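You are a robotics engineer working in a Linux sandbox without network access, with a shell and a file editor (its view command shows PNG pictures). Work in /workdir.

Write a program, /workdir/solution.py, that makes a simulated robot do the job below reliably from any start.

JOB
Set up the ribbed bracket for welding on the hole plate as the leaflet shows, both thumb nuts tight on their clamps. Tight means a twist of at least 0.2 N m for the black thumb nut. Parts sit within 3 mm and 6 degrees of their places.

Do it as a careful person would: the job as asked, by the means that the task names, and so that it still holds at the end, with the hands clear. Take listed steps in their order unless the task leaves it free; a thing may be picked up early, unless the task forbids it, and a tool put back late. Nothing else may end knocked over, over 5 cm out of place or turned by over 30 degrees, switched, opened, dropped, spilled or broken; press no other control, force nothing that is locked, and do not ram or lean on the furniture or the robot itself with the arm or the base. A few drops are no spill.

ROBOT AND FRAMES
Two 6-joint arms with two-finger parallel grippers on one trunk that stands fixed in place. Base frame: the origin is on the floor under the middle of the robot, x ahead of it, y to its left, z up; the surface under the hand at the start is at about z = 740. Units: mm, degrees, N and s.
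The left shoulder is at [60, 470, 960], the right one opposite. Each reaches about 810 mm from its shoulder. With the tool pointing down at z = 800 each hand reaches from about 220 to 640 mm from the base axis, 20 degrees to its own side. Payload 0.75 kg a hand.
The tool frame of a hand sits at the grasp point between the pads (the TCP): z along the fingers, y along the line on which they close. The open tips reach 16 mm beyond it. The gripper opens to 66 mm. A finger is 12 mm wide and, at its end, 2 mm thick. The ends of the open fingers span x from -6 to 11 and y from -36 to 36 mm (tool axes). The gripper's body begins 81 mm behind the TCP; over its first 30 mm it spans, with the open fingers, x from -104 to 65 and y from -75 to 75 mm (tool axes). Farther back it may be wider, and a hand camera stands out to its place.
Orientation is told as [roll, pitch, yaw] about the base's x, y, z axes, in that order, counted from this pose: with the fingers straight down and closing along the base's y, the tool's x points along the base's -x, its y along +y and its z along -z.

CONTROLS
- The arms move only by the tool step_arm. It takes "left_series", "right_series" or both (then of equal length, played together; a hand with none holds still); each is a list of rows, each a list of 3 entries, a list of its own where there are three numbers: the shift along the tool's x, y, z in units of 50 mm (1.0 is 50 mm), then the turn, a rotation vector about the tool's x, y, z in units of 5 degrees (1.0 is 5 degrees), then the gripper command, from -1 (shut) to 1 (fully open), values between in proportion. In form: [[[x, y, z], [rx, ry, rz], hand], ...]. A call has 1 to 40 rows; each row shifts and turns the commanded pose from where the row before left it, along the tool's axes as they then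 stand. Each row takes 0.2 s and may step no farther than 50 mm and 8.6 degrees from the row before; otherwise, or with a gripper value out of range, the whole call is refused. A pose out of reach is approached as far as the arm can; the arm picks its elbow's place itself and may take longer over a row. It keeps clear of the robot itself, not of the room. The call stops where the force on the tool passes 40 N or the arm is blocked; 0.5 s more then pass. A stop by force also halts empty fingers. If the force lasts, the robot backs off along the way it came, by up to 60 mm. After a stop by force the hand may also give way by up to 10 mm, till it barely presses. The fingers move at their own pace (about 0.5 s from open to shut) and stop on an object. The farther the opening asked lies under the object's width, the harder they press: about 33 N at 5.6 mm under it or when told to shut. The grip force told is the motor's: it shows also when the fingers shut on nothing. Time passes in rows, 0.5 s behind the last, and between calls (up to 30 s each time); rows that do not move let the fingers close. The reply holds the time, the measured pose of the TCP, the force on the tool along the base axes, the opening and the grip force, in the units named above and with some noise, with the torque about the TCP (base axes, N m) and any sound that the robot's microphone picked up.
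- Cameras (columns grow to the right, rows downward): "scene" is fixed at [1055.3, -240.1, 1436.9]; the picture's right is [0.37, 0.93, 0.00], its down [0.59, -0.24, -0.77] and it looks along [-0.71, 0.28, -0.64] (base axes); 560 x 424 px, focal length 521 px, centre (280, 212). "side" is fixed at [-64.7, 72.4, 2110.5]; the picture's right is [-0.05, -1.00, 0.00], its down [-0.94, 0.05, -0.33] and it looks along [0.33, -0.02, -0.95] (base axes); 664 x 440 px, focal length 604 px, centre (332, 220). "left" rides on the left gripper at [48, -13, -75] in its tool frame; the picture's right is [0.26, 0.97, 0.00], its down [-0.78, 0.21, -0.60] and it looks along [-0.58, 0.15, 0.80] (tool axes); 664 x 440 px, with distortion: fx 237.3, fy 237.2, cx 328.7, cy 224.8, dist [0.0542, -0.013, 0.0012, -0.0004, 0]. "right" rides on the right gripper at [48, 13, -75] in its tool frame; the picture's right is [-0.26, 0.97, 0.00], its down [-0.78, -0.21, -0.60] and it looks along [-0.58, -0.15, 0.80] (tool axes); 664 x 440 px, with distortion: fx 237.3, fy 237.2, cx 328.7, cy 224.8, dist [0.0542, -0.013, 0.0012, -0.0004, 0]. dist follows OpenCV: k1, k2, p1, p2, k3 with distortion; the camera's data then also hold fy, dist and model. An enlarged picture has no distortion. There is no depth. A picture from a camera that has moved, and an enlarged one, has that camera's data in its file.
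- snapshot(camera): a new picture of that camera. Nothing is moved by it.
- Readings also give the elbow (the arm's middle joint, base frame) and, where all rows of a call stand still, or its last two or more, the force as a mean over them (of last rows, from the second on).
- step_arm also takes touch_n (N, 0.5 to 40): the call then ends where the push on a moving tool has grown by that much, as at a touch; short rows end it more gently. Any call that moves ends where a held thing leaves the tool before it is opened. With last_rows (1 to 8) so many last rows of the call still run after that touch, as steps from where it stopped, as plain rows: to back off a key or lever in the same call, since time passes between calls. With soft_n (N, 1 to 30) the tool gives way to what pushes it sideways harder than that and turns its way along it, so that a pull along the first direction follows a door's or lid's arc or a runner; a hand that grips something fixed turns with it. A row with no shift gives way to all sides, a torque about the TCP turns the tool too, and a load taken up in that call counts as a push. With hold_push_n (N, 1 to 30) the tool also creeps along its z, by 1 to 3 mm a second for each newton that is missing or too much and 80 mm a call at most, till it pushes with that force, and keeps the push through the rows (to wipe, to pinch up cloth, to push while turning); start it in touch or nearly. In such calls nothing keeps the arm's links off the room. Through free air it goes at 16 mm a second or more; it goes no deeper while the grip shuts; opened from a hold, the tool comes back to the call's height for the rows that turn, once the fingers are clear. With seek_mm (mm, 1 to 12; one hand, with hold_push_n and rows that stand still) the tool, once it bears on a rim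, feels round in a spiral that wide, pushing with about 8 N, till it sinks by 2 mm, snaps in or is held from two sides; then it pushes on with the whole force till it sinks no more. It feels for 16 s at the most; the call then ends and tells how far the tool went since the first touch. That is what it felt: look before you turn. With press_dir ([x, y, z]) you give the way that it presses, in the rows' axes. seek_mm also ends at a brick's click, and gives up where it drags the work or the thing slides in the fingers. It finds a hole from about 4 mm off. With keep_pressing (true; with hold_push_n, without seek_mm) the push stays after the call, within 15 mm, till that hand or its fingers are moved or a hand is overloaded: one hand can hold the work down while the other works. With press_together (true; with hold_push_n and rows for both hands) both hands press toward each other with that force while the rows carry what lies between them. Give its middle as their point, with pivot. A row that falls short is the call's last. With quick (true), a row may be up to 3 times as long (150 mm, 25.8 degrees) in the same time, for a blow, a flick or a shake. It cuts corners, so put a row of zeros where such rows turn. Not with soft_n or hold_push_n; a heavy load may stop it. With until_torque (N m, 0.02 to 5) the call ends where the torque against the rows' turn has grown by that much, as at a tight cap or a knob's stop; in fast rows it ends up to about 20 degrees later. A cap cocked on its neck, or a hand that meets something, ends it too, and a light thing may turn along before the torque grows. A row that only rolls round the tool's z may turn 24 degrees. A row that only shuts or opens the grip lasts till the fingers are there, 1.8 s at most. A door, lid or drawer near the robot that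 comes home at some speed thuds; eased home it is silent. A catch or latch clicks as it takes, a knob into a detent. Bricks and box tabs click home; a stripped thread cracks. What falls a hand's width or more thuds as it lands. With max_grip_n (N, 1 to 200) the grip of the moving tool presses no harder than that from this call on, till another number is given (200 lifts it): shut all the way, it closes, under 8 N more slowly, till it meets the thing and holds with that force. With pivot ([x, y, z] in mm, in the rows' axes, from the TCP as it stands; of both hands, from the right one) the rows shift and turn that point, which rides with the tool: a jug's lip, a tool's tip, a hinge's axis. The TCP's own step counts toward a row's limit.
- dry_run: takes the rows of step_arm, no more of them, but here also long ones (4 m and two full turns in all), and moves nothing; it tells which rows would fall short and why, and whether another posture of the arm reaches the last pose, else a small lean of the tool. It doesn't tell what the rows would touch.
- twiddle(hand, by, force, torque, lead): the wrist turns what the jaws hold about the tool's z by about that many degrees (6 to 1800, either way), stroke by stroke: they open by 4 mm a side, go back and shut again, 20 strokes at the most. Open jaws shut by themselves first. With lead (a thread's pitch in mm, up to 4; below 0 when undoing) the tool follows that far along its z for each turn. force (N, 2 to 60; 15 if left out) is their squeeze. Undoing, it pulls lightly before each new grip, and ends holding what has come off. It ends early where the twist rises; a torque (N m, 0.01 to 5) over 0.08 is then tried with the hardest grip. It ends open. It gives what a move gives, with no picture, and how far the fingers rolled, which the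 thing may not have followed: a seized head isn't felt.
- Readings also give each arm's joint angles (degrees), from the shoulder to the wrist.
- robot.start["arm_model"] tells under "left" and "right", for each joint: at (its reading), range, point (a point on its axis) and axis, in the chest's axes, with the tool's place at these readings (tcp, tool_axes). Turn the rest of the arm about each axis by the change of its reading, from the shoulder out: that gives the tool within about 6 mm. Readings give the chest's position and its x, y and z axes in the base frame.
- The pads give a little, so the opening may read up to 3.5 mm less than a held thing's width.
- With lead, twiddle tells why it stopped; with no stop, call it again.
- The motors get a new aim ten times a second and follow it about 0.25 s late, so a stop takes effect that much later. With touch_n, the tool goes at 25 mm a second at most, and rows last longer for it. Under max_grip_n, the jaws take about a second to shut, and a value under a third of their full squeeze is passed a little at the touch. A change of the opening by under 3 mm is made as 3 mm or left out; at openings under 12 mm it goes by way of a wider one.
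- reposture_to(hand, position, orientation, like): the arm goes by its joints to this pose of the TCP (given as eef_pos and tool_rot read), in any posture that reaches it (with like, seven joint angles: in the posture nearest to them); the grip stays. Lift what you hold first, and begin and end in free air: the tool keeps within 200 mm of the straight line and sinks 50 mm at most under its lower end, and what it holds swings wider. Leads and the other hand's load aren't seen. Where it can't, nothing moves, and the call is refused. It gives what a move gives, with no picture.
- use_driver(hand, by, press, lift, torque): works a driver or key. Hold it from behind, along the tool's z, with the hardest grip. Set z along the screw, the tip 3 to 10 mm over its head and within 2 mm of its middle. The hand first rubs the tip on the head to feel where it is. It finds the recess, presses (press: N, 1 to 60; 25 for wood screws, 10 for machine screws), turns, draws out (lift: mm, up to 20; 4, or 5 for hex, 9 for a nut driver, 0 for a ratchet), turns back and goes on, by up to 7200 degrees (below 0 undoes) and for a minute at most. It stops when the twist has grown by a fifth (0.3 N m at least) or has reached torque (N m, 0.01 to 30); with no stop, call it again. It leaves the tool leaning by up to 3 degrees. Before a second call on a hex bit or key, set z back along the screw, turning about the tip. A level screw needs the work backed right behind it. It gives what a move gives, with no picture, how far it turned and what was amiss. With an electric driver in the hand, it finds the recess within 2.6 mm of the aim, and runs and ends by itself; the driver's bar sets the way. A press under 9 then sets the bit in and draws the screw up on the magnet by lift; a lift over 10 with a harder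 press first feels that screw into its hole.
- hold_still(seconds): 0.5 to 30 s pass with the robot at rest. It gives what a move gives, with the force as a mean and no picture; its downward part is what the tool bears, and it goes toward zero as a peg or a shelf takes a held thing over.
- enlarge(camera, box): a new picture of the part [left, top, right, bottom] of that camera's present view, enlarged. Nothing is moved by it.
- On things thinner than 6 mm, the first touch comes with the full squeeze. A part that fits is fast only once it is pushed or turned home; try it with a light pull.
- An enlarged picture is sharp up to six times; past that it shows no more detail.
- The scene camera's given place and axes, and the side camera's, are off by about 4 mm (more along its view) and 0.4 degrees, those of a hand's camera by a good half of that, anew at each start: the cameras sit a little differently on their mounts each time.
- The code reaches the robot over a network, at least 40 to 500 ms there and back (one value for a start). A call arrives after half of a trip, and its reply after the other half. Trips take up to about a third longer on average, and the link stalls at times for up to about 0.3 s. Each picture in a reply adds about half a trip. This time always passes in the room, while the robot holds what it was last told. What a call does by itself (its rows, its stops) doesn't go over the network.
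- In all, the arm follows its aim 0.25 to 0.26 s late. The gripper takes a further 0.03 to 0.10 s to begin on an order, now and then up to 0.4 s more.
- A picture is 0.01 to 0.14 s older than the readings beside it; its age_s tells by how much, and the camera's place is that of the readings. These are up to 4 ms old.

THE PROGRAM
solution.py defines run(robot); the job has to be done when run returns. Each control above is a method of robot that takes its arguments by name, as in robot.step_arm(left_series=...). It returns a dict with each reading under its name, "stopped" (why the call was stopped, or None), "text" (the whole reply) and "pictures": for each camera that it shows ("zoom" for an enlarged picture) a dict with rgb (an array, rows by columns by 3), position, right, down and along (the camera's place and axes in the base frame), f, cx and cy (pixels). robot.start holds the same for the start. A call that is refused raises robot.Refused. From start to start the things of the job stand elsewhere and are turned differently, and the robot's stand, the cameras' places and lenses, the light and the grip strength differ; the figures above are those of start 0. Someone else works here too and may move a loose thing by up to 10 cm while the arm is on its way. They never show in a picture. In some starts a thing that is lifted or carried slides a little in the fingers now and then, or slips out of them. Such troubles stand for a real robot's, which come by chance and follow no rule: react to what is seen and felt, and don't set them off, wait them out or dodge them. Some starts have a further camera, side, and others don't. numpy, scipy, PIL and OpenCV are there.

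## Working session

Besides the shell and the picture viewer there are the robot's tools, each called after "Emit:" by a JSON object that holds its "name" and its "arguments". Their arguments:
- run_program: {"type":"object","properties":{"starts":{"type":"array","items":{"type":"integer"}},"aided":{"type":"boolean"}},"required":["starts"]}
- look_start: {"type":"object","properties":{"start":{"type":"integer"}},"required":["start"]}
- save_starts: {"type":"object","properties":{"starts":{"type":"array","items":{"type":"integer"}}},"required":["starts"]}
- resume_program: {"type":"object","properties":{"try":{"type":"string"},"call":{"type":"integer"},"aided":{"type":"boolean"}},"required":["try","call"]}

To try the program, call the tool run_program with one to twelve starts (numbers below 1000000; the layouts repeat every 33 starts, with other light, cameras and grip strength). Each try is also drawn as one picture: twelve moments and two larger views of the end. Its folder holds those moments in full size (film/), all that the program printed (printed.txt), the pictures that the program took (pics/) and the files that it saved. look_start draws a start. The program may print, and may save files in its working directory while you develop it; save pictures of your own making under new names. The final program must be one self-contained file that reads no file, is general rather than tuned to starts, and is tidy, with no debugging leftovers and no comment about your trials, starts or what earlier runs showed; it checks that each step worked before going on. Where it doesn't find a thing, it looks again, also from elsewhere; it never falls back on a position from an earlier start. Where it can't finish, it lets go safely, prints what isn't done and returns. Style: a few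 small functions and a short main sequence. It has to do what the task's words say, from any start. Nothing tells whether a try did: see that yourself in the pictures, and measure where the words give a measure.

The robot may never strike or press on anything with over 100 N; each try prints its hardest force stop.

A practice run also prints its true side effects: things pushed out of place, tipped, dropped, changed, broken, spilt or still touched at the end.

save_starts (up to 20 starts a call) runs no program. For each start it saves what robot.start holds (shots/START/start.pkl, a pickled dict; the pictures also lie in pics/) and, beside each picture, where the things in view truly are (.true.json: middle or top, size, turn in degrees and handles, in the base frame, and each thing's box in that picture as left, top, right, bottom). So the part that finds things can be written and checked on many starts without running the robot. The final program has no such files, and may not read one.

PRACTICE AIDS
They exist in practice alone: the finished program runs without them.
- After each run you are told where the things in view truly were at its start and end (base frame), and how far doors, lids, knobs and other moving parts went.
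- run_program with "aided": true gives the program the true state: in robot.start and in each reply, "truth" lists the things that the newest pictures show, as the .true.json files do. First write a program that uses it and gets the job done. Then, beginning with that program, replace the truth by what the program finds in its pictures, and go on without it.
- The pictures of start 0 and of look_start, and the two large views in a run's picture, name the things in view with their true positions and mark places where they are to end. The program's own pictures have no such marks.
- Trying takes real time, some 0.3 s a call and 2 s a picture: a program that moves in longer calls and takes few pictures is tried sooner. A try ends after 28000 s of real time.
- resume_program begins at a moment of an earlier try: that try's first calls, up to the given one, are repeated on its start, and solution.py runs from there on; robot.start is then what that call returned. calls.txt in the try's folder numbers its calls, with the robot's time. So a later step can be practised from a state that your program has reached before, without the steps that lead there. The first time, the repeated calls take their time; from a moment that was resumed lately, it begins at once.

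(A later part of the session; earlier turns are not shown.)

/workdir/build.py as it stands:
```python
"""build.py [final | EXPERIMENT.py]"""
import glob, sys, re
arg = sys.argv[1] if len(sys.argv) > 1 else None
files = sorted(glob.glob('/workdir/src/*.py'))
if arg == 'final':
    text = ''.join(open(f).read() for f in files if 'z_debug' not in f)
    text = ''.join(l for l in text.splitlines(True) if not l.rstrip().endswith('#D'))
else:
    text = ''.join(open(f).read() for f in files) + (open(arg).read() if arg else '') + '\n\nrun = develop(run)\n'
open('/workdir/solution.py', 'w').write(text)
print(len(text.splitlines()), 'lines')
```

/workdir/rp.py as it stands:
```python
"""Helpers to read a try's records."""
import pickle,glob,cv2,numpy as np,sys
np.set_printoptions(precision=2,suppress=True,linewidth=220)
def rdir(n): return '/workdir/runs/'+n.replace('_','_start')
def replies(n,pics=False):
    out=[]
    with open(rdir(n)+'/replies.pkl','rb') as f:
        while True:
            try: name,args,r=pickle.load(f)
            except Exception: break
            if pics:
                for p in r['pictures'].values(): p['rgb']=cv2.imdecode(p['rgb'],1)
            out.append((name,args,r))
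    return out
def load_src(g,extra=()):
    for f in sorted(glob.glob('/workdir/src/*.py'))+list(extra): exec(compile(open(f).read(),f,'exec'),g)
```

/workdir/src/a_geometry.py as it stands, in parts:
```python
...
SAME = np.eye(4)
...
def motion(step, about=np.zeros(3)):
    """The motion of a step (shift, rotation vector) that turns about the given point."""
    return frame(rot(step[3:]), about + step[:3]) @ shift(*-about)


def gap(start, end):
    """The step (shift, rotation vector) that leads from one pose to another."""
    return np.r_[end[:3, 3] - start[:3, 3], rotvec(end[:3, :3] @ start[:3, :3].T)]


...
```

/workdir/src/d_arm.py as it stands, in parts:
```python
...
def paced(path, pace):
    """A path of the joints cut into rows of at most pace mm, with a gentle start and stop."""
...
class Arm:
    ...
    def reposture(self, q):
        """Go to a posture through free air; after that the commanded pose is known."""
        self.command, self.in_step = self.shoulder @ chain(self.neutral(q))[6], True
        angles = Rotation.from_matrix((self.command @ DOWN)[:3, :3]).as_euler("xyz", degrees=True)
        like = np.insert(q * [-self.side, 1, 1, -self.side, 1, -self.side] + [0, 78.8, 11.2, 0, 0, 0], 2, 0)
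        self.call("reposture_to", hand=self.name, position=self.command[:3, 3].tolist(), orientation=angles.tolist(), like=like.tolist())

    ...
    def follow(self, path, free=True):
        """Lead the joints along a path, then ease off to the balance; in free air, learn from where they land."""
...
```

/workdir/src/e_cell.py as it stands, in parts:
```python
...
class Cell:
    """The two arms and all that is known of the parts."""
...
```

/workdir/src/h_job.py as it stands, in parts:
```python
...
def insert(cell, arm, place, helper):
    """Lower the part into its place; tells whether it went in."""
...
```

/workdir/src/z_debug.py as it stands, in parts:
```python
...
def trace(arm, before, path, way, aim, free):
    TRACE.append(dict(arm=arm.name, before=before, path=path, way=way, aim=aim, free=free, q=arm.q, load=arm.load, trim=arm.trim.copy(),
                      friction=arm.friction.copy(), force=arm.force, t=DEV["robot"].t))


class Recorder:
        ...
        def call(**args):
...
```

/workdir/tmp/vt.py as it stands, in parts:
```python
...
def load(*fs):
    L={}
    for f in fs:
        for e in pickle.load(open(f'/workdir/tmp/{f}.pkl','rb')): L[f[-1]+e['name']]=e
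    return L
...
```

```bash
cd /workdir; grep "settle" runs/019_start0/log.txt | head -75 | cut -c1-120; ls -la --time-style=full-iso runs/019_start0/ov | awk '{print $7,$9}' | sed -n '4~8p'
```

```text
[63 t172 cpu41] settle right 0 12.66 [  2.33  -1.26 -25.32  -0.48  -0.17  -0.13]
[64 t175 cpu41] settle right 1 2.95 [ 1.58  2.36  1.07  0.3  -0.27 -0.05]
[65 t177 cpu41] settle right 2 0.61 [-0.02  0.55  0.76  0.2   0.13 -0.16]
[65 t177 cpu41] settle right 0 10.60 [ -0.02   0.55 -21.19   0.2    0.13  -0.16]
[66 t179 cpu41] settle right 1 1.64 [ 0.65  1.48  2.51  0.09 -0.09  0.17]
[67 t181 cpu41] settle right 2 1.43 [ 0.75  1.18  2.41  0.09 -0.09  0.17]
[68 t183 cpu41] settle right 3 1.20 [ 0.05 -1.11 -0.68 -0.31  0.01  0.21]
[75 t195 cpu42] settle right 0 5.37 [ -0.74   0.47 -10.69  -0.33   0.07   0.  ]
[76 t198 cpu42] settle right 1 1.64 [-1.04  1.14 -0.12  0.09  0.06 -0.06]
[77 t200 cpu42] settle right 2 1.01 [-0.43 -0.76  0.6  -0.2  -0.07 -0.01]
[78 t202 cpu42] settle right 3 1.16 [-0.24  0.93  2.18  0.23 -0.08 -0.06]
[79 t203 cpu42] settle right 4 1.30 [-1.03 -0.47  0.59 -0.13  0.14 -0.08]
[80 t205 cpu42] settle right 5 0.66 [ 0.26  0.15 -1.31 -0.06 -0.07  0.01]
[81 t206 cpu42] settle right 6 1.04 [-0.32 -0.66 -1.6  -0.34  0.07 -0.02]
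[83 t206 cpu43] settle right 0 4.67 [-0.57 -0.72 -9.26 -0.03 -0.6   0.  ]
[84 t210 cpu43] settle right 1 0.95 [ 0.16  0.33  1.89  0.1  -0.04  0.15]
[84 t210 cpu43] settle right 0 4.31 [ 0.16  0.32 -8.61  0.1  -0.04  0.  ]
[85 t212 cpu43] settle right 1 0.40 [ 0.17  0.09  0.79  0.02 -0.12  0.16]
[85 t212 cpu43] settle right 0 4.87 [ 0.17  0.09 -9.71  0.02 -0.12  0.  ]
[86 t214 cpu43] settle right 1 1.67 [ 0.09  0.06 -3.33  0.02  0.02  0.  ]
[97 t229 cpu44] settle left 0 10.24 [ -0.13   0.1  -20.49  -0.22   0.04  -0.24]
[98 t232 cpu44] settle left 1 1.61 [ 1.16 -0.96  1.   -0.26 -0.27 -0.02]
[99 t234 cpu44] settle left 2 1.80 [-0.09  1.75 -0.57  0.22 -0.06  0.17]
[100 t235 cpu44] settle left 3 0.73 [-0.39  0.57  0.1   0.13  0.04 -0.12]
[100 t235 cpu44] settle left 0 10.96 [ -0.39   0.57 -21.92   0.13   0.04  -0.12]
[101 t238 cpu44] settle left 1 0.72 [ 0.39 -0.54  0.92 -0.21 -0.08 -0.1 ]
[109 t256 cpu45] settle left 0 6.74 [ -2.22   0.03 -13.41  -0.19   0.71  -0.  ]
[110 t260 cpu45] settle left 1 1.07 [ 0.16  1.02 -0.15  0.05  0.09  0.05]
[111 t261 cpu45] settle left 2 0.84 [ 0.65  0.4  -0.15 -0.04 -0.12  0.04]
[112 t263 cpu45] settle left 3 0.57 [ 0.16 -0.49  0.63 -0.05 -0.02  0.05]
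[114 t263 cpu46] settle left 0 3.55 [-0.3  -0.45 -6.8   0.87 -1.36  0.  ]
[115 t266 cpu46] settle left 1 0.80 [ 0.32  0.61 -0.4   0.07 -0.07  0.28]
[115 t266 cpu46] settle left 0 5.46 [  0.32   0.6  -10.9    0.07  -0.07   0.  ]
[116 t268 cpu46] settle left 1 1.07 [ 0.26  0.95 -1.21  0.08  0.01  0.15]
[116 t268 cpu46] settle left 0 5.86 [  0.26   0.94 -11.71   0.08   0.01   0.  ]
[117 t270 cpu46] settle left 1 0.97 [ 0.3   0.89 -0.84  0.   -0.02  0.25]
[128 t289 cpu47] settle right 0 17.51 [  1.65   0.94 -35.07  -0.33  -0.49   0.27]
[129 t292 cpu47] settle right 1 0.52 [-0.31  0.44  1.    0.05 -0.11  0.17]
[129 t292 cpu47] settle right 0 4.79 [-0.31  0.44 -9.56  0.05 -0.11  0.17]
[130 t294 cpu47] settle right 1 0.77 [-0.42 -0.64  0.83  0.04  0.06 -0.04]
[138 t315 cpu48] settle right 0 9.24 [  0.11  -2.66 -17.08  -0.52   0.8   -0.15]
[139 t319 cpu48] settle right 1 1.68 [ 0.85 -0.38 -3.   -0.11  0.29 -0.18]
[140 t321 cpu48] settle right 2 2.54 [-1.64 -0.39 -2.5  -0.21  0.38  0.37]
[141 t323 cpu48] settle right 3 1.82 [-1.35 -0.89 -1.59 -0.2   0.21  0.08]
[142 t324 cpu48] settle right 4 0.89 [-0.45  0.41  0.4   0.1   0.12 -0.18]
[143 t326 cpu48] settle right 5 2.60 [ 1.85  1.12  2.1   0.21 -0.4  -0.18]
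[144 t328 cpu48] settle right 6 1.20 [-1.04 -0.29 -0.7  -0.11  0.38 -0.03]
[146 t328 cpu49] settle right 0 1.31 [-1.14 -0.41 -0.78 -0.05  0.21  0.03]
[147 t331 cpu49] settle right 1 1.29 [-0.63 -1.01 -0.46 -0.35  0.12 -0.03]
[148 t332 cpu49] settle right 2 0.81 [-0.54  0.39  0.52  0.05  0.21 -0.08]
[149 t334 cpu49] settle right 3 0.47 [ 0.15 -0.2  -0.07  0.06 -0.04 -0.12]
[151 t334 cpu50] settle right 0 4.10 [ 0.26 -0.   -8.02  0.11 -0.07 -0.14]
[152 t337 cpu50] settle right 1 1.61 [-0.91 -1.02 -3.02 -0.1   0.01  0.1 ]
[152 t337 cpu50] settle right 0 6.23 [ -0.91  -1.02 -12.25  -0.1    0.01   0.1 ]
[153 t340 cpu50] settle right 1 6.68 [ -1.18  -1.42 -12.13  -0.6   -0.     0.09]
[153 t340 cpu50] settle right 0 4.49 [-1.18 -1.42  8.1  -0.6  -0.    0.09]
[154 t342 cpu50] settle right 1 3.24 [ 0.64  1.8   5.27  0.51 -0.41  0.06]
[154 t342 cpu50] settle right 0 2.08 [ 0.64  1.8   2.27  0.51 -0.41  0.06]
[155 t344 cpu50] settle right 1 1.24 [ 0.76 -0.31  1.18  0.1  -0.24  0.25]
[156 t345 cpu50] settle right 2 1.03 [-0.63 -0.31 -0.31  0.    0.18 -0.19]
[157 t347 cpu50] settle right 3 0.56 [ 0.06  0.49  0.88  0.1  -0.07 -0.05]
[158 t348 cpu50] settle right 4 0.94 [-0.23  0.49  0.48  0.   -0.07  0.25]
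[159 t350 cpu50] settle right 5 0.77 [-0.23  0.49  0.68  0.   -0.07  0.15]
[160 t351 cpu50] settle right 6 0.90 [ 0.45  0.2  -0.32  0.2   0.02 -0.19]
[162 t351 cpu50] settle right 0 0.90 [ 0.5  -0.09 -0.52  0.77  0.07 -0.2 ]
[163 t354 cpu50] settle right 1 2.18 [ 1.56  0.82  2.21  0.18 -0.38 -0.17]
[164 t356 cpu50] settle right 2 1.53 [-0.74 -0.79 -1.39 -0.13 -0.04  0.24]
[165 t358 cpu50] settle right 3 1.51 [-0.35 -1.28 -2.48 -0.23 -0.04 -0.16]
[166 t359 cpu50] settle right 4 1.33 [-0.94 -0.4  -0.2  -0.03  0.14  0.14]
[167 t361 cpu50] settle right 5 1.34 [-0.63 -0.89 -0.58 -0.23  0.13 -0.16]
[168 t363 cpu50] settle right 6 1.28 [0.37 1.1  2.19 0.17 0.05 0.08]
[170 t363 cpu51] settle right 0 1.30 [0.25 1.22 2.34 0.12 0.03 0.04]
[171 t366 cpu51] settle right 1 1.40 [ 0.24  1.32  1.34  0.12 -0.14  0.04]
[172 t367 cpu51] settle right 2 0.67 [ 0.04  0.62  0.35  0.02  0.03 -0.06]
[173 t369 cpu51] settle right 3 1.11 [ 0.53  0.83  0.45  0.13 -0.14 -0.06]
00:42:33.182070374 001.jpg
00:43:22.559997361 009.jpg
00:46:18.927699358 017.jpg
00:46:52.112780840 025.jpg
00:47:38.751859430 033.jpg
00:48:14.990941310 041.jpg
00:49:03.159039089 049.jpg
00:49:55.586339224 057.jpg
00:50:31.510572403 065.jpg
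00:51:02.046852513 073.jpg
00:51:33.920077913 081.jpg
00:52:18.669324726 089.jpg
00:52:40.460380187 097.jpg
```

```bash
cd /workdir; cat > tmp/t1.py <<'EOF'
import sys; sys.path.insert(0,'/workdir')
from rp import *
T=pickle.load(open(rdir(sys.argv[1])+'/trace.pkl','rb'))
for e in T:
    d=e['path'][-1]-e['before']
    if abs(d).max()<6 and e['free'] and e['arm']==sys.argv[2]:
        f=lambda a:' '.join('%5.2f'%x for x in a)
        print('%3.0f'%e['t'],len(e['path']),'d',f(d),'| miss',f(e['q']-e['path'][-1]),'| trim',f(e['trim'][:5]),'| fr',f(e['friction'][:3]))
EOF
python3 tmp/t1.py 019_0 right | head -60
```

```text
175 6 d -0.15  2.16  0.88 -0.52 -2.60  0.56 | miss  0.01 -0.30  0.78  0.14 -0.11 -0.07 | trim -0.05  0.23 -0.00  0.16  0.01 | fr  0.06  0.80  0.51
177 2 d -0.01  0.30 -0.78 -0.14  0.11  0.07 | miss  0.04  0.03  0.11 -0.20 -0.01 -0.06 | trim -0.06  0.35 -0.20  0.10  0.05 | fr  0.06  0.84  0.44
198 4 d  0.14  1.00  0.13 -0.19 -0.82  0.19 | miss -0.12 -0.05  0.07 -0.08  0.01 -0.17 | trim -0.04  0.44 -0.45  0.17  0.11 | fr  0.06  0.88  0.38
200 1 d  0.12  0.05 -0.07  0.08 -0.01  0.17 | miss -0.05  0.19 -0.24  0.21 -0.06 -0.12 | trim  0.01  0.46 -0.47  0.20  0.11 | fr  0.08  0.88  0.37
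202 1 d  0.05 -0.19  0.24 -0.21  0.06  0.12 | miss -0.05  0.21  0.00 -0.07  0.01 -0.10 | trim  0.03  0.39 -0.38  0.12  0.12 | fr  0.09  0.86  0.33
203 1 d  0.05 -0.21 -0.00  0.07 -0.01  0.10 | miss -0.05  0.16 -0.17 -0.00 -0.17 -0.13 | trim  0.05  0.31 -0.38  0.15  0.11 | fr  0.09  0.89  0.33
205 1 d  0.05 -0.16  0.17  0.00  0.17  0.13 | miss -0.02 -0.17  0.07  0.10  0.10 -0.04 | trim  0.07  0.24 -0.37  0.15  0.15 | fr  0.10  0.91  0.33
206 1 d  0.02  0.17 -0.07 -0.10 -0.10  0.04 | miss -0.04 -0.20  0.10  0.18 -0.21 -0.10 | trim  0.08  0.31 -0.40  0.14  0.11 | fr  0.10  0.89  0.32
292 7 d  0.21  5.07 -0.22 -1.23 -4.53  2.13 | miss -0.13  0.20 -0.10  0.07  0.00 -0.01 | trim -0.01  0.21 -0.33  0.07  0.02 | fr  0.12  0.81  0.40
319 5 d -0.25  1.60  0.06  0.59 -0.60 -0.59 | miss  0.11 -0.50  0.43 -0.08 -0.18 -0.13 | trim  0.01  0.33 -0.41 -0.06  0.18 | fr  0.15  0.85  0.44
321 2 d -0.11  0.50 -0.43  0.08  0.18  0.13 | miss -0.00 -0.27  0.10 -0.23 -0.39  0.33 | trim -0.03  0.53 -0.49 -0.03  0.25 | fr  0.16  0.93  0.41
323 2 d  0.00  0.27 -0.10  0.23  0.39 -0.33 | miss -0.03  0.05 -0.35 -0.04 -0.01  0.07 | trim -0.03  0.63 -0.53  0.06  0.41 | fr  0.16  0.97  0.42
324 1 d  0.03 -0.05  0.35  0.04  0.01 -0.07 | miss -0.04  0.07 -0.09 -0.11  0.08 -0.17 | trim -0.03  0.61 -0.39  0.08  0.41 | fr  0.16  0.96  0.37
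326 1 d  0.04 -0.07  0.09  0.11 -0.08  0.17 | miss -0.01 -0.00  0.36  0.24  0.15 -0.23 | trim -0.02  0.58 -0.36  0.12  0.39 | fr  0.17  0.97  0.38
328 2 d  0.01  0.00 -0.36 -0.24 -0.15  0.23 | miss  0.00 -0.06  0.02 -0.14 -0.28 -0.11 | trim -0.01  0.59 -0.50  0.03  0.33 | fr  0.17  0.97  0.33
331 1 d  0.02 -0.07  0.28  0.16 -0.01 -0.08 | miss -0.03  0.06 -0.10  0.30 -0.24 -0.29 | trim -0.01  0.59 -0.51  0.08  0.45 | fr  0.17  0.97  0.33
332 1 d  0.03 -0.06  0.10 -0.30  0.24  0.29 | miss -0.02 -0.00  0.09 -0.12 -0.17 -0.14 | trim -0.01  0.56 -0.47 -0.04  0.47 | fr  0.17  0.98  0.34
334 1 d  0.02  0.00 -0.09  0.12  0.17  0.14 | miss  0.01  0.09 -0.22 -0.03  0.23 -0.02 | trim  0.00  0.57 -0.51  0.01  0.54 | fr  0.18  0.98  0.33
344 2 d  0.05 -0.16  0.04  0.23 -0.48 -0.31 | miss  0.08  0.13 -0.06 -0.06  0.03  0.42 | trim -0.00  0.56 -0.42  0.02  0.45 | fr  0.17  0.98  0.30
345 1 d -0.08 -0.13  0.06  0.06 -0.03 -0.42 | miss -0.01  0.11 -0.28 -0.10  0.11 -0.15 | trim -0.03  0.51 -0.40  0.05  0.43 | fr  0.16  1.00  0.31
347 1 d  0.01 -0.11  0.28  0.10 -0.11  0.15 | miss -0.03  0.07  0.00 -0.01  0.08 -0.05 | trim -0.03  0.47 -0.29  0.09  0.39 | fr  0.16  1.01  0.35
348 1 d  0.03 -0.07 -0.00  0.01 -0.08  0.05 | miss -0.03 -0.05  0.20  0.01 -0.17  0.17 | trim -0.02  0.44 -0.29  0.09  0.36 | fr  0.16  1.02  0.35
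350 1 d  0.03  0.05 -0.20 -0.01  0.17 -0.17 | miss -0.05 -0.00  0.14  0.05 -0.12  0.05 | trim -0.01  0.46 -0.30  0.09  0.43 | fr  0.17  1.02  0.35
351 1 d  0.05  0.00 -0.14 -0.05  0.12 -0.05 | miss  0.04 -0.01 -0.11 -0.21  0.28  0.03 | trim  0.01  0.46 -0.36  0.08  0.48 | fr  0.17  1.02  0.37
354 1 d -0.19 -0.24  0.85  1.08 -0.96 -0.85 | miss -0.01  0.10  0.19  0.23  0.19 -0.21 | trim -0.01  0.46 -0.31  0.16  0.37 | fr  0.17  1.02  0.36
356 2 d  0.01 -0.10 -0.19 -0.23 -0.19  0.21 | miss -0.00  0.05 -0.33 -0.04  0.11  0.34 | trim -0.01  0.42 -0.39  0.07  0.29 | fr  0.17  1.03  0.33
358 1 d  0.00 -0.05  0.33  0.04 -0.11 -0.34 | miss -0.02  0.06 -0.54  0.16  0.40 -0.07 | trim -0.01  0.40 -0.25  0.08  0.25 | fr  0.17  1.04  0.28
359 2 d  0.02 -0.06  0.54 -0.16 -0.40  0.07 | miss -0.00  0.10 -0.22 -0.15 -0.06  0.19 | trim -0.00  0.38 -0.05  0.02  0.08 | fr  0.17  1.05  0.35
361 1 d  0.00 -0.10  0.22  0.15  0.06 -0.19 | miss -0.03  0.12 -0.27  0.19 -0.01 -0.29 | trim -0.00  0.34  0.03  0.08  0.11 | fr  0.17  1.06  0.39
363 1 d  0.03 -0.12  0.27 -0.19  0.01  0.29 | miss  0.01 -0.06  0.50 -0.08 -0.38 -0.04 | trim -0.00  0.29  0.14  0.01  0.11 | fr  0.17  1.08  0.43
366 1 d  0.03  0.04 -0.50 -0.02  0.37  0.18 | miss -0.07 -0.06  0.34  0.08 -0.07 -0.11 | trim -0.01  0.31 -0.06  0.04  0.17 | fr  0.17  1.07  0.35
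367 1 d  0.07  0.06 -0.34 -0.08  0.07  0.11 | miss -0.04 -0.08  0.23  0.05 -0.09 -0.18 | trim  0.02  0.34 -0.19  0.02  0.19 | fr  0.18  1.08  0.40
369 1 d  0.04  0.08 -0.23 -0.05  0.09  0.18 | miss -0.03 -0.07  0.18  0.03  0.11 -0.07 | trim  0.03  0.37 -0.28 -0.00  0.23 | fr  0.18  1.09  0.44
370 1 d  0.03  0.07 -0.18 -0.03 -0.11  0.07 | miss -0.03 -0.03  0.10 -0.06 -0.30  0.18 | trim  0.05  0.39 -0.36 -0.02  0.19 | fr  0.19  1.10  0.46
372 1 d  0.03  0.03 -0.10  0.06  0.30 -0.18 | miss -0.00  0.02 -0.44 -0.10  0.48  0.14 | trim  0.06  0.41 -0.40  0.00  0.31 | fr  0.19  1.11  0.48
373 1 d  0.00 -0.02  0.44  0.10 -0.48 -0.14 | miss -0.03 -0.09  0.10  0.21 -0.09 -0.05 | trim  0.06  0.40 -0.22  0.05  0.11 | fr  0.19  1.10  0.41
389 1 d  0.05 -0.27  0.55  0.11 -0.20 -0.10 | miss -0.06  0.14 -0.01  0.05  0.20 -0.16 | trim  0.06  0.43 -0.26 -0.04  0.15 | fr  0.19  1.09  0.40
391 1 d  0.06 -0.14  0.01 -0.05 -0.20  0.16 | miss -0.05  0.22 -0.31 -0.40 -0.02  0.22 | trim  0.09  0.37 -0.25 -0.06  0.07 | fr  0.20  1.11  0.40
392 1 d  0.05 -0.22  0.31  0.40  0.02 -0.22 | miss -0.00  0.15 -0.33  0.06  0.25  0.17 | trim  0.11  0.29 -0.18  0.10  0.07 | fr  0.21  1.15  0.43
394 1 d  0.00 -0.15  0.33 -0.06 -0.25 -0.17 | miss  0.01 -0.05 -0.04 -0.02  0.04 -0.06 | trim  0.11  0.23 -0.05  0.08 -0.00 | fr  0.21  1.17  0.48
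421 2 d -0.06 -0.80  0.26  0.16  0.03 -0.18 | miss  0.06  0.02 -0.05  0.03 -0.02 -0.04 | trim  0.24  0.25  0.04  0.22 -0.18 | fr  0.14  1.01  0.45
439 4 d -0.43  0.79  0.55  0.32 -1.08 -0.74 | miss  0.05 -0.02  0.79  0.22 -1.00 -0.11 | trim  0.04  0.30 -0.01  0.14 -0.04 | fr  0.08  1.04  0.48
441 2 d -0.05  0.02 -0.79 -0.22  1.00  0.11 | miss  0.03 -0.00  0.03  0.19 -0.26  0.06 | trim  0.02  0.31 -0.21  0.05  0.16 | fr  0.09  1.04  0.41
443 1 d -0.03  0.00 -0.03 -0.19  0.26 -0.06 | miss  0.02 -0.07 -0.04 -0.20  0.01  0.07 | trim  0.00  0.31 -0.22 -0.02  0.26 | fr  0.09  1.04  0.41
```

```bash
cd /workdir; ls -lt exp tmp | head -90; wc -l exp/*
```

```text
tmp:
total 270944
-rw-r--r-- 1 agent agent      414 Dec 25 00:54 t1.py
-rw-r--r-- 1 agent agent    24065 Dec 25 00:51 ps.txt
-rw-r--r-- 1 agent agent     2518 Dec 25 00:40 o1.txt
-rw-r--r-- 1 agent agent     2492 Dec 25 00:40 o2.txt
-rw-r--r-- 1 agent agent     1209 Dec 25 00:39 p2.py
-rw-r--r-- 1 agent agent     1256 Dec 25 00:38 p1.py
-rw-r--r-- 1 agent agent     1294 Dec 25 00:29 f1.py
-rw-r--r-- 1 agent agent      781 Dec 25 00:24 sv.py
-rw-r--r-- 1 agent agent  3631749 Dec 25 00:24 a.png
-rw-r--r-- 1 agent agent      861 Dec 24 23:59 vt.py
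drwxr-xr-x 2 agent agent     4096 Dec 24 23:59 src_old
-rw-r--r-- 1 agent agent 35295219 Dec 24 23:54 ramp2.pkl
-rw-r--r-- 1 agent agent     1422 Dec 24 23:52 b5.py
-rw-r--r-- 1 agent agent      850 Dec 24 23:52 b4.py
-rw-r--r-- 1 agent agent     1614 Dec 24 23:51 b3.py
-rw-r--r-- 1 agent agent   390983 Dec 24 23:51 ramp.pkl
-rw-r--r-- 1 agent agent      780 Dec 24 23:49 b2.py
-rw-r--r-- 1 agent agent    82635 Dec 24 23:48 band_404.pkl
-rw-r--r-- 1 agent agent    82649 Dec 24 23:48 band_288.pkl
-rw-r--r-- 1 agent agent     1234 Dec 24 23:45 b1.py
-rw-r--r-- 1 agent agent     1365 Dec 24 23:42 g8.py
-rw-r--r-- 1 agent agent     1448 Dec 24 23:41 g7.py
-rw-r--r-- 1 agent agent     2910 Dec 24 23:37 g6.py
-rw-r--r-- 1 agent agent      418 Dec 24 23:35 g5.py
-rw-r--r-- 1 agent agent     1008 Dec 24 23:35 g4.py
-rw-r--r-- 1 agent agent     1111 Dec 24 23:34 lay.py
-rw-r--r-- 1 agent agent     2677 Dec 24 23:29 id6.txt
-rw-r--r-- 1 agent agent     3705 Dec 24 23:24 id5.txt
-rw-r--r-- 1 agent agent      848 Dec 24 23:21 id4.py
-rw-r--r-- 1 agent agent   184702 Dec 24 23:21 id2_1055.pkl
-rw-r--r-- 1 agent agent     1302 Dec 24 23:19 id3.py
-rw-r--r-- 1 agent agent   440984 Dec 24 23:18 idres.pkl
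-rw-r--r-- 1 agent agent     1388 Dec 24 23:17 id2.py
-rw-r--r-- 1 agent agent      923 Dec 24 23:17 id1.py
-rw-r--r-- 1 agent agent 61047453 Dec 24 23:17 id_1055.pkl
-rw-r--r-- 1 agent agent 61047030 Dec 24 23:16 id_778.pkl
-rw-r--r-- 1 agent agent 61047317 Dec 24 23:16 id_1039.pkl
-rw-r--r-- 1 agent agent      377 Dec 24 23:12 g3.py
-rw-r--r-- 1 agent agent      497 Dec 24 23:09 ga.txt
-rw-r--r-- 1 agent agent     3319 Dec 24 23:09 g2.py
-rw-r--r-- 1 agent agent     2508 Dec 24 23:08 g1.py
-rw-r--r-- 1 agent agent  2395530 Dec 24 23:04 b.png
-rw-r--r-- 1 agent agent  6555984 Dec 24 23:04 geo3.pkl
-rw-r--r-- 1 agent agent     1022 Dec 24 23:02 rect.py
-rw-r--r-- 1 agent agent 20216043 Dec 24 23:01 geo2.pkl
-rw-r--r-- 1 agent agent 16748193 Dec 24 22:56 geo1.pkl
-rw-r--r-- 1 agent agent     1282 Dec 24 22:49 tr2.py
-rw-r--r-- 1 agent agent      927 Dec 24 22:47 tr.py
-rw-r--r-- 1 agent agent   804325 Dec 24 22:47 m18.png
-rw-r--r-- 1 agent agent  3619651 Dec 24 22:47 m9.png
-rw-r--r-- 1 agent agent  3650578 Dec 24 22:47 m0.png
-rw-r--r-- 1 agent agent      709 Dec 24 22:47 mont.py

exp:
total 8
-rw-r--r-- 1 agent agent  547 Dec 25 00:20 survey.py
-rw-r--r-- 1 agent agent 2030 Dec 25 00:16 body.py
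  39 exp/body.py
  13 exp/survey.py
  52 total
```

```bash
cd /workdir; cat tmp/b3.py; cat tmp/b4.py; cat tmp/b5.py; cat tmp/b1.py; sed -n 1,80p kin.py; python3 - <<'EOF'
import sys; sys.path.insert(0,'/workdir')
from rp import *
R=replies('019_0'); n,a,r=R[80]; print(n,a); print(r['text']); print(r.keys())
EOF
```

```text
exec(open('/workdir/tmp/vt.py').read())
from kin import *
np.set_printoptions(suppress=True,linewidth=250,precision=2)
rec=pickle.load(open('tmp/ramp.pkl','rb')); ims=[]
def qj(r,h):
    a=np.array(r[h+'_joint angles']); s=-1 if h=='left' else 1
    return np.array([s*a[0],a[1]-78.8,a[3]-11.2,s*a[4],a[5],s*a[6]])
for h in('left','right'):
    print(qj(rec[0]['r'],h),ik(h,pose(rec[0]['r'],h)))
    e=np.array([err(fk(h,qj(e['r'],h)),pose(e['r'],h)) for e in rec]); print(e.mean(0),e.std(0))
    el=np.array([np.array(e['r'][h+'_elbow'])-SH[h] for e in rec]); print(np.linalg.norm(el,axis=1).mean(),np.linalg.norm(el,axis=1).std())
for j in range(6):
  for h in('left','right'):
    qc=np.array([ik(h,e['cmd'][h]) for e in rec]); q=np.array([ik(h,pose(e['r'],h)) for e in rec]); E=(q-qc)[:,j]; E2=(np.array([qj(e['r'],h) for e in rec])-qc)[:,j]
    el=np.array([np.array(e['r'][h+'_elbow'])-SH[h] for e in rec]); E3=(np.degrees(np.c_[np.arctan2(el[:,1],el[:,0]),-np.arctan2(el[:,2],np.hypot(el[:,0],el[:,1]))])-qc[:,:2])
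    im=np.full((160,700,3),255,np.uint8); m=np.round(E.mean()*5)/5; sc=(200,60,100,100,100,100)[j]
    for g in np.arange(-1.4,1.5,.2): cv2.line(im,(0,int(80-g*sc)),(700,int(80-g*sc)),(220,220,220))
    for x in(29.5,59.5,71.5): cv2.line(im,(int(10+x*8),0),(int(10+x*8),160),(200,200,0))
    for A,c in((E,(0,0,255)),(E2,(255,0,0)))+(((E3[:,j],(0,160,0)),) if j<2 else ()):
        for i,e in enumerate(A): cv2.circle(im,(10+i*8,int(80-(e-m)*sc)),2,c,-1)
    cv2.putText(im,f'{h} {j} mid {m}',(5,12),0,.4,0); cv2.line(im,(0,159),(700,159),0); ims.append(im)
mont(ims,'tmp/a.png',2,(700,160))
exec(open('/workdir/tmp/vt.py').read())
from kin import *
rec=pickle.load(open('tmp/ramp.pkl','rb')); ims=[]
for j in range(6):
  for h in('left','right'):
    A=rv([0,0,-32.8 if h=='left' else 32.8]); E=np.array([np.r_[(x:=err(e['cmd'][h],pose(e['r'],h)))[:3]@A,x[3:]@A] for e in rec])[:,j]
    im=np.full((160,700,3),255,np.uint8); m=np.round(E.mean()*5)/5; sc=(20,20,10,100,100,100)[j]
    for g in np.arange(-8,8)*(1 if j<3 else .2): cv2.line(im,(0,int(80-g*sc)),(700,int(80-g*sc)),(220,220,220))
    for x in(29.5,59.5,71.5): cv2.line(im,(int(10+x*8),0),(int(10+x*8),160),(200,200,0))
    for i,e in enumerate(E): cv2.circle(im,(10+i*8,int(80-(e-m)*sc)),2,(0,0,255),-1)
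    cv2.putText(im,f'{h} {["radial","tang","z","rr","rt","rz"][j]} mid {m}',(5,12),0,.4,0); cv2.line(im,(0,159),(700,159),0); ims.append(im)
mont(ims,'tmp/a.png',2,(700,160))
exec(open('/workdir/tmp/g1.py').read().split("if __name__")[0])
import kin
np.set_printoptions(suppress=True,linewidth=200,precision=2)
HP=hp(16.3,1.05,r=5,oc=0,sh=28.6,sc=1.1); F=shift(440,70,765)@turn(0,0,90); h='left'
log=pickle.load(open('tmp/ramp2.pkl','rb')); pose=F; rows_=[]
Mo=frame(rot([-31.16,-24.0,72.42]),[48,-13,-74.6])
for i,e in enumerate(log):
    p=e['pic']; T=kin.pose(e['r'],h)
    fg=[apply(T,[(x,s*y,z) for x,y,z in[(9,33,17),(9,37,17),(-7,33,17),(33,33,-50),(33,56,-50),(-30,33,-60),(20,56,-30)]]) for s in(-1,1)]
    v=View(p,cam(p),fg)
    for s in ([7,7,6,2.5,2.5,3],[2,2,2,.7,.7,.7],[1,1,1,.4,.4,.4])[0 if i==0 else 2:]:
        f=fit(v,[(HP,pose)],cam(p)[:3,3],np.diag(s)); pose=f.motion@pose
    true=F@inv(pose)@cam(p)@inv(Mo)
    rows_.append([gap(e['cmd'],x) for x in(T,cam(p)@inv(Mo),true)])
R=np.array(rows_); R[:,2]-=(R[:,2]-R[:,0]).mean(0); ims=[]; print(f.score,(R[:,2]-R[:,0]).std(0),(R[:,2]-R[:,1]).std(0),(R[:,1]-R[:,0]).mean(0))
for j in range(6):
    im=np.full((200,500,3),255,np.uint8); m=R[:,0,j].mean(); sc=40 if j<3 else 150
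    for g in np.arange(-8,8)*(1 if j<3 else .2): cv2.line(im,(0,int(100-g*sc)),(700,int(100-g*sc)),(220,220,220))
    for k,c in enumerate([(0,0,255),(0,160,0),(255,0,0)]):
        for i,e in enumerate(R[:,k,j]): cv2.circle(im,(10+i*12,int(100-(e-m)*sc)),2,c,-1)
    cv2.line(im,(0,199),(700,199),0); ims.append(im)
mont(ims,'tmp/a.png',3,(500,200))
import sys,glob; sys.path.insert(0,'/workdir')
from kin import *
np.set_printoptions(suppress=True,linewidth=200,precision=2)
def grav(h,q):
    c=chain(h,q)
    masses=[(c[1]@T_(p=(200,0,0)),.8),(c[2]@T_(p=(170,0,0)),.7),(c[5]@T_(p=(80,0,0)),.8)]
    return np.array([sum(np.cross(m[:3,3]-f[:3,3],[0,0,-9.81*w/1000])@f[:3,a] for m,w in (masses if j<2 else masses[1:] if j<3 else masses[2:])) for j,(f,a) in enumerate(zip(c,(2,1,1,0,1,0)))])
for f in sorted(glob.glob('tmp/band_*.pkl')):
    rec=pickle.load(open(f,'rb'))
    for h in('left','right'):
        qc=np.array([ik(h,e['cmd'][h]) for e in rec]); q=np.array([ik(h,pose(e['r'],h)) for e in rec]); sg=np.array([e['tag'] for e in rec])
        tau=np.array([jac(h,x).T@np.r_[e['r'][h+'_contact_force'],e['r'][h+'_torque']] for x,e in zip(q,rec)]); G=np.array([grav(h,x) for x in q]); E=q-qc
        band=(E[1::2]-E[::2])/2; mid=(E[1::2]+E[::2])/2; tb=(tau[1::2]-tau[::2])/2
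        print(f,h,'band',band.mean(0),band.std(0),'mid',mid.mean(0),mid.std(0),'tauband',tb.mean(0),'taumid',tau.mean(0))
        if 'left'==h: print('  sh: G',G[::2,1],'mid',mid[:,1],'band',band[:,1]); print('  el: G',G[::2,2],'mid',mid[:,2],'band',band[:,2]); print('  wr: G',G[::2,4],'mid',mid[:,4])
import numpy as np
from scipy.spatial.transform import Rotation as Rot
from dev import *
M=np.array([[0,0,1.],[0,1,0],[-1,0,0]])
SH={'left':np.array([60,470,960.]),'right':np.array([60,-470,960.])}; LU,LF,LT=305.8,300.,199.8
def chain(h,q):
    A=T_(rv([0,0,q[0]]),SH[h]); B=A@T_(rv([0,q[1],0])); C=B@T_(p=[LU,0,0])@T_(rv([0,q[2],0])); D=C@T_(p=[LF,0,0])@T_(rv([q[3],0,0])); E=D@T_(rv([0,q[4],0])); F=E@T_(rv([q[5],0,0]))
    return [A,B,C,D,E,F,F@T_(M,[LT,0,0])]
def fk(h,q): return chain(h,q)[-1]
def jac(h,q):
    c=chain(h,q); p=c[-1][:3,3]
    return np.array([np.r_[np.cross(f[:3,a],p-f[:3,3])/1000,f[:3,a]] for f,a in zip(c,(2,1,1,0,1,0))]).T
def ik(h,T):
    W=T[:3,3]-LT*T[:3,2]-SH[h]; a=np.arctan2(W[1],W[0]); r=np.hypot(*W[:2]); d=np.hypot(r,W[2])
    s=-np.arctan2(W[2],r)-np.arccos((LU**2+d*d-LF**2)/(2*LU*d)); e=np.arccos((d*d-LU**2-LF**2)/(2*LU*LF))
    q=np.degrees([a,s,e]); R=(rv([0,0,q[0]])@rv([0,q[1]+q[2],0])).T@T[:3,:3]@M.T
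    return np.r_[q,Rot.from_matrix(R).as_euler('XYX',degrees=True)]
step_arm {'right_series': [[[-0.030632284504905558, 0.03335896925602242, -0.16080498688554598], [-0.022785090388645953, -0.09605768986011644, 0.006581003491677205], -1.0], [[-2.2737367544323206e-15, 2.2737367544323206e-15, 0.0], [-3.2517750502698343e-16, 8.18148202109464e-17, -1.8753686635816243e-16], -1.0], [[-2.2737367544323206e-15, 2.2737367544323206e-15, 0.0], [-1.254508628153577e-16, -7.721291386222944e-17, -1.7907802905649616e-16], -1.0], [[0.03096886342466064, -0.02933359259645613, 0.14886182889941893], [0.021489666074604084, 0.09402129098580063, 3.59146373813307e-05], -1.0]]}
t: 204.7
left_eef_pos: [438.0, 163.5, 911.6]
left_tool_rot: [-26.7, -34.8, -47.7]
left_contact_force: [0.5, -0.8, -1.1]
left_torque: [-0.04, 0.09, -0.07]
left_gripper_width: 65.9
left_finger_force: 0.0
left_joint angles: [24.4, 20.4, 0.0, 102.3, 53.1, 50.2, -64.8]
left_elbow: [206.0, 404.1, 1219.8]
right_eef_pos: [440.7, -5.2, 820.9]
right_tool_rot: [1.9, -9.8, 44.3]
right_contact_force: [-9.5, -12.0, -2.2]
right_torque: [0.18, -0.18, -0.02]
right_gripper_width: 14.8
right_finger_force: 32.5
right_joint angles: [50.4, 53.1, 0.0, 51.2, 1.0, 65.7, 5.5]
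right_elbow: [235.9, -258.0, 1091.9]
right joints allow a turn about the tool's z of: [170.0, -180.0]
chest position: [0.0, -0.1, 960.0]
chest axes: [[1.0, 0.0, 0.0], [0.0, 1.0, 0.0], [0.0, 0.0, 1.0]]
dict_keys(['stopped', 'text', 't', 'left_eef_pos', 'left_tool_rot', 'left_contact_force', 'left_torque', 'left_gripper_width', 'left_finger_force', 'left_joint angles', 'left_elbow', 'right_eef_pos', 'right_tool_rot', 'right_contact_force', 'right_torque', 'right_gripper_width', 'right_finger_force', 'right_joint angles', 'right_elbow', "right joints allow a turn about the tool's z of", 'chest position', 'chest axes', 'truth', 'pictures'])
```

```bash
cd /workdir; cat > exp/ik.py <<'EOF'

def both(cell, targets, still=0):
    series = {}
    for arm, poses in zip(cell.arms, targets):
        rows = []
        for pose in poses:
            step, arm.command = gap(SAME, inv(arm.command) @ pose), pose
            rows.append([(step[:3] / 50).tolist(), (step[3:] / 5).tolist(), 1.0])
        series[arm.name + "_series"] = rows + [[[0, 0, 0], [0, 0, 0], 1.0]] * still
    return cell.arms[0].call("step_arm", **series)


def run(robot):
    cell = Cell(robot)
    Q = [np.array([-10., -25, 45, 10, 50, 20]), np.array([10., -45, 80, -20, 55, -30])]
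    for arm, q in zip(cell.arms, Q):
        arm.reposture(q + [0, -25, 10, 0, 0, 0])
        arm.follow(paced(np.array([arm.q, q - [0, 8, 0, 0, 0, 0]]), 20), False)
    homes = [a.command for a in cell.arms]
    rng = np.random.default_rng(int(robot.start["left_eef_pos"][0] * 10))
    out, off = [], np.zeros(6)
    for i in range(130):
        size = rng.choice([0.15, 0.4, 1, 2.5])
        kind = rng.choice(3)
        d = rng.normal(size=6) * size * np.r_[[kind != 1] * 3, [0.2 * (kind != 0)] * 3]
        if norm(off[:3] + d[:3]) > 5: d[:3] *= -1
        if norm(off[3:] + d[3:]) > 1: d[3:] *= -1
        off = off + d
        r = both(cell, [[motion(off, h[:3, 3]) @ h] for h in homes], 6)
        out.append(dict(cmd=[a.command for a in cell.arms], q=[a.q for a in cell.arms], r={k: v for k, v in r.items() if k != "pictures"}))
    pickle.dump(out, open("ik.pkl", "wb"))
EOF
python3 build.py exp/ik.py
```

```text
1736 lines
```

Emit:
{"name": "run_program", "arguments": {"starts": [0,5], "aided": true}}

```text
start 0: the program ran to its end; ended at 292 s after 134 calls; force stops 0; side effects: none; picture: runs/020_start0/film.png
truly, at the start (base frame, mm): copper backing plate middle [326.0, -276.0, 752.0], turned -93.0 degrees; bracket foot plate middle [429.0, -237.0, 752.0], turned -91.0 degrees; bracket top plate middle [527.0, -256.0, 753.0], turned -91.0 degrees; bracket web middle [420.0, 360.0, 775.0], turned -90.0 degrees; bracket rib middle [498.0, 426.0, 770.0], turned 0.0 degrees; bracket rib middle [498.0, 382.0, 770.0], turned 0.0 degrees; bracket rib middle [498.0, 338.0, 770.0], turned 0.0 degrees; bracket rib middle [498.0, 294.0, 770.0], turned 0.0 degrees; locating pin middle [228.0, 166.0, 766.0], turned -54.0 degrees; weld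 boss middle [338.0, 347.0, 750.0], turned -36.0 degrees; strap clamp middle [233.0, 288.0, 747.0], turned -76.0 degrees; locating pin middle [301.0, 48.0, 766.0], turned 130.0 degrees; weld boss middle [558.0, 50.0, 750.0], turned 126.0 degrees; strap clamp middle [270.0, 5.0, 747.0], turned 172.0 degrees; black thumb nut middle [363.0, 268.0, 748.0], turned -171.0 degrees; black thumb nut middle [298.0, -61.0, 748.0], turned -66.0 degrees
truly, at the end (base frame, mm): copper backing plate middle [326.0, -276.0, 752.0], turned -93.0 degrees; bracket foot plate middle [429.0, -237.0, 752.0], turned -91.0 degrees; bracket top plate middle [527.0, -256.0, 753.0], turned -91.0 degrees; bracket web middle [420.0, 360.0, 775.0], turned -90.0 degrees; bracket rib middle [498.0, 426.0, 770.0], turned 0.0 degrees; bracket rib middle [498.0, 382.0, 770.0], turned 0.0 degrees; bracket rib middle [498.0, 338.0, 770.0], turned 0.0 degrees; bracket rib middle [498.0, 294.0, 770.0], turned 0.0 degrees; locating pin middle [228.0, 166.0, 766.0], turned -54.0 degrees; weld boss middle [338.0, 347.0, 750.0], turned -36.0 degrees; strap clamp middle [233.0, 288.0, 747.0], turned -76.0 degrees; locating pin middle [301.0, 48.0, 766.0], turned 130.0 degrees; weld boss middle [558.0, 50.0, 750.0], turned 126.0 degrees; strap clamp middle [270.0, 5.0, 747.0], turned 172.0 degrees; black thumb nut middle [363.0, 268.0, 748.0], turned -171.0 degrees; black thumb nut middle [298.0, -61.0, 748.0], turned -66.0 degrees

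start 5: the program ran to its end; ended at 319 s after 134 calls; force stops 0; side effects: none; picture: runs/020_start5/film.png
truly, at the start (base frame, mm): copper backing plate middle [336.0, -239.0, 752.0], turned -92.0 degrees; bracket foot plate middle [426.0, -238.0, 752.0], turned -85.0 degrees; bracket top plate middle [515.0, -240.0, 753.0], turned -90.0 degrees; bracket web middle [420.0, 360.0, 775.0], turned -90.0 degrees; bracket rib middle [498.0, 426.0, 770.0], turned 0.0 degrees; bracket rib middle [498.0, 382.0, 770.0], turned 0.0 degrees; bracket rib middle [498.0, 338.0, 770.0], turned 0.0 degrees; bracket rib middle [498.0, 294.0, 770.0], turned 0.0 degrees; locating pin middle [633.0, 345.0, 766.0], turned -119.0 degrees; weld boss middle [598.0, 131.0, 750.0], turned -139.0 degrees; strap clamp middle [268.0, -120.0, 747.0], turned 115.0 degrees; locating pin middle [502.0, 515.0, 766.0], turned 36.0 degrees; weld boss middle [527.0, 250.0, 750.0], turned 20.0 degrees; strap clamp middle [323.0, 165.0, 751.0], turned -117.0 degrees; black thumb nut middle [559.0, 59.0, 748.0], turned -84.0 degrees; black thumb nut middle [583.0, -155.0, 748.0], turned -37.0 degrees
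truly, at the end (base frame, mm): copper backing plate middle [336.0, -239.0, 752.0], turned -92.0 degrees; bracket foot plate middle [426.0, -238.0, 752.0], turned -85.0 degrees; bracket top plate middle [515.0, -240.0, 753.0], turned -90.0 degrees; bracket web middle [420.0, 360.0, 775.0], turned -90.0 degrees; bracket rib middle [498.0, 426.0, 770.0], turned 0.0 degrees; bracket rib middle [498.0, 382.0, 770.0], turned 0.0 degrees; bracket rib middle [498.0, 338.0, 770.0], turned 0.0 degrees; bracket rib middle [498.0, 294.0, 770.0], turned 0.0 degrees; locating pin middle [633.0, 345.0, 766.0], turned -119.0 degrees; weld boss middle [598.0, 131.0, 750.0], turned -139.0 degrees; strap clamp middle [268.0, -120.0, 747.0], turned 115.0 degrees; locating pin middle [502.0, 515.0, 766.0], turned 36.0 degrees; weld boss middle [527.0, 250.0, 750.0], turned 20.0 degrees; strap clamp middle [323.0, 165.0, 751.0], turned -117.0 degrees; black thumb nut middle [559.0, 59.0, 748.0], turned -84.0 degrees; black thumb nut middle [583.0, -155.0, 748.0], turned -37.0 degrees
```

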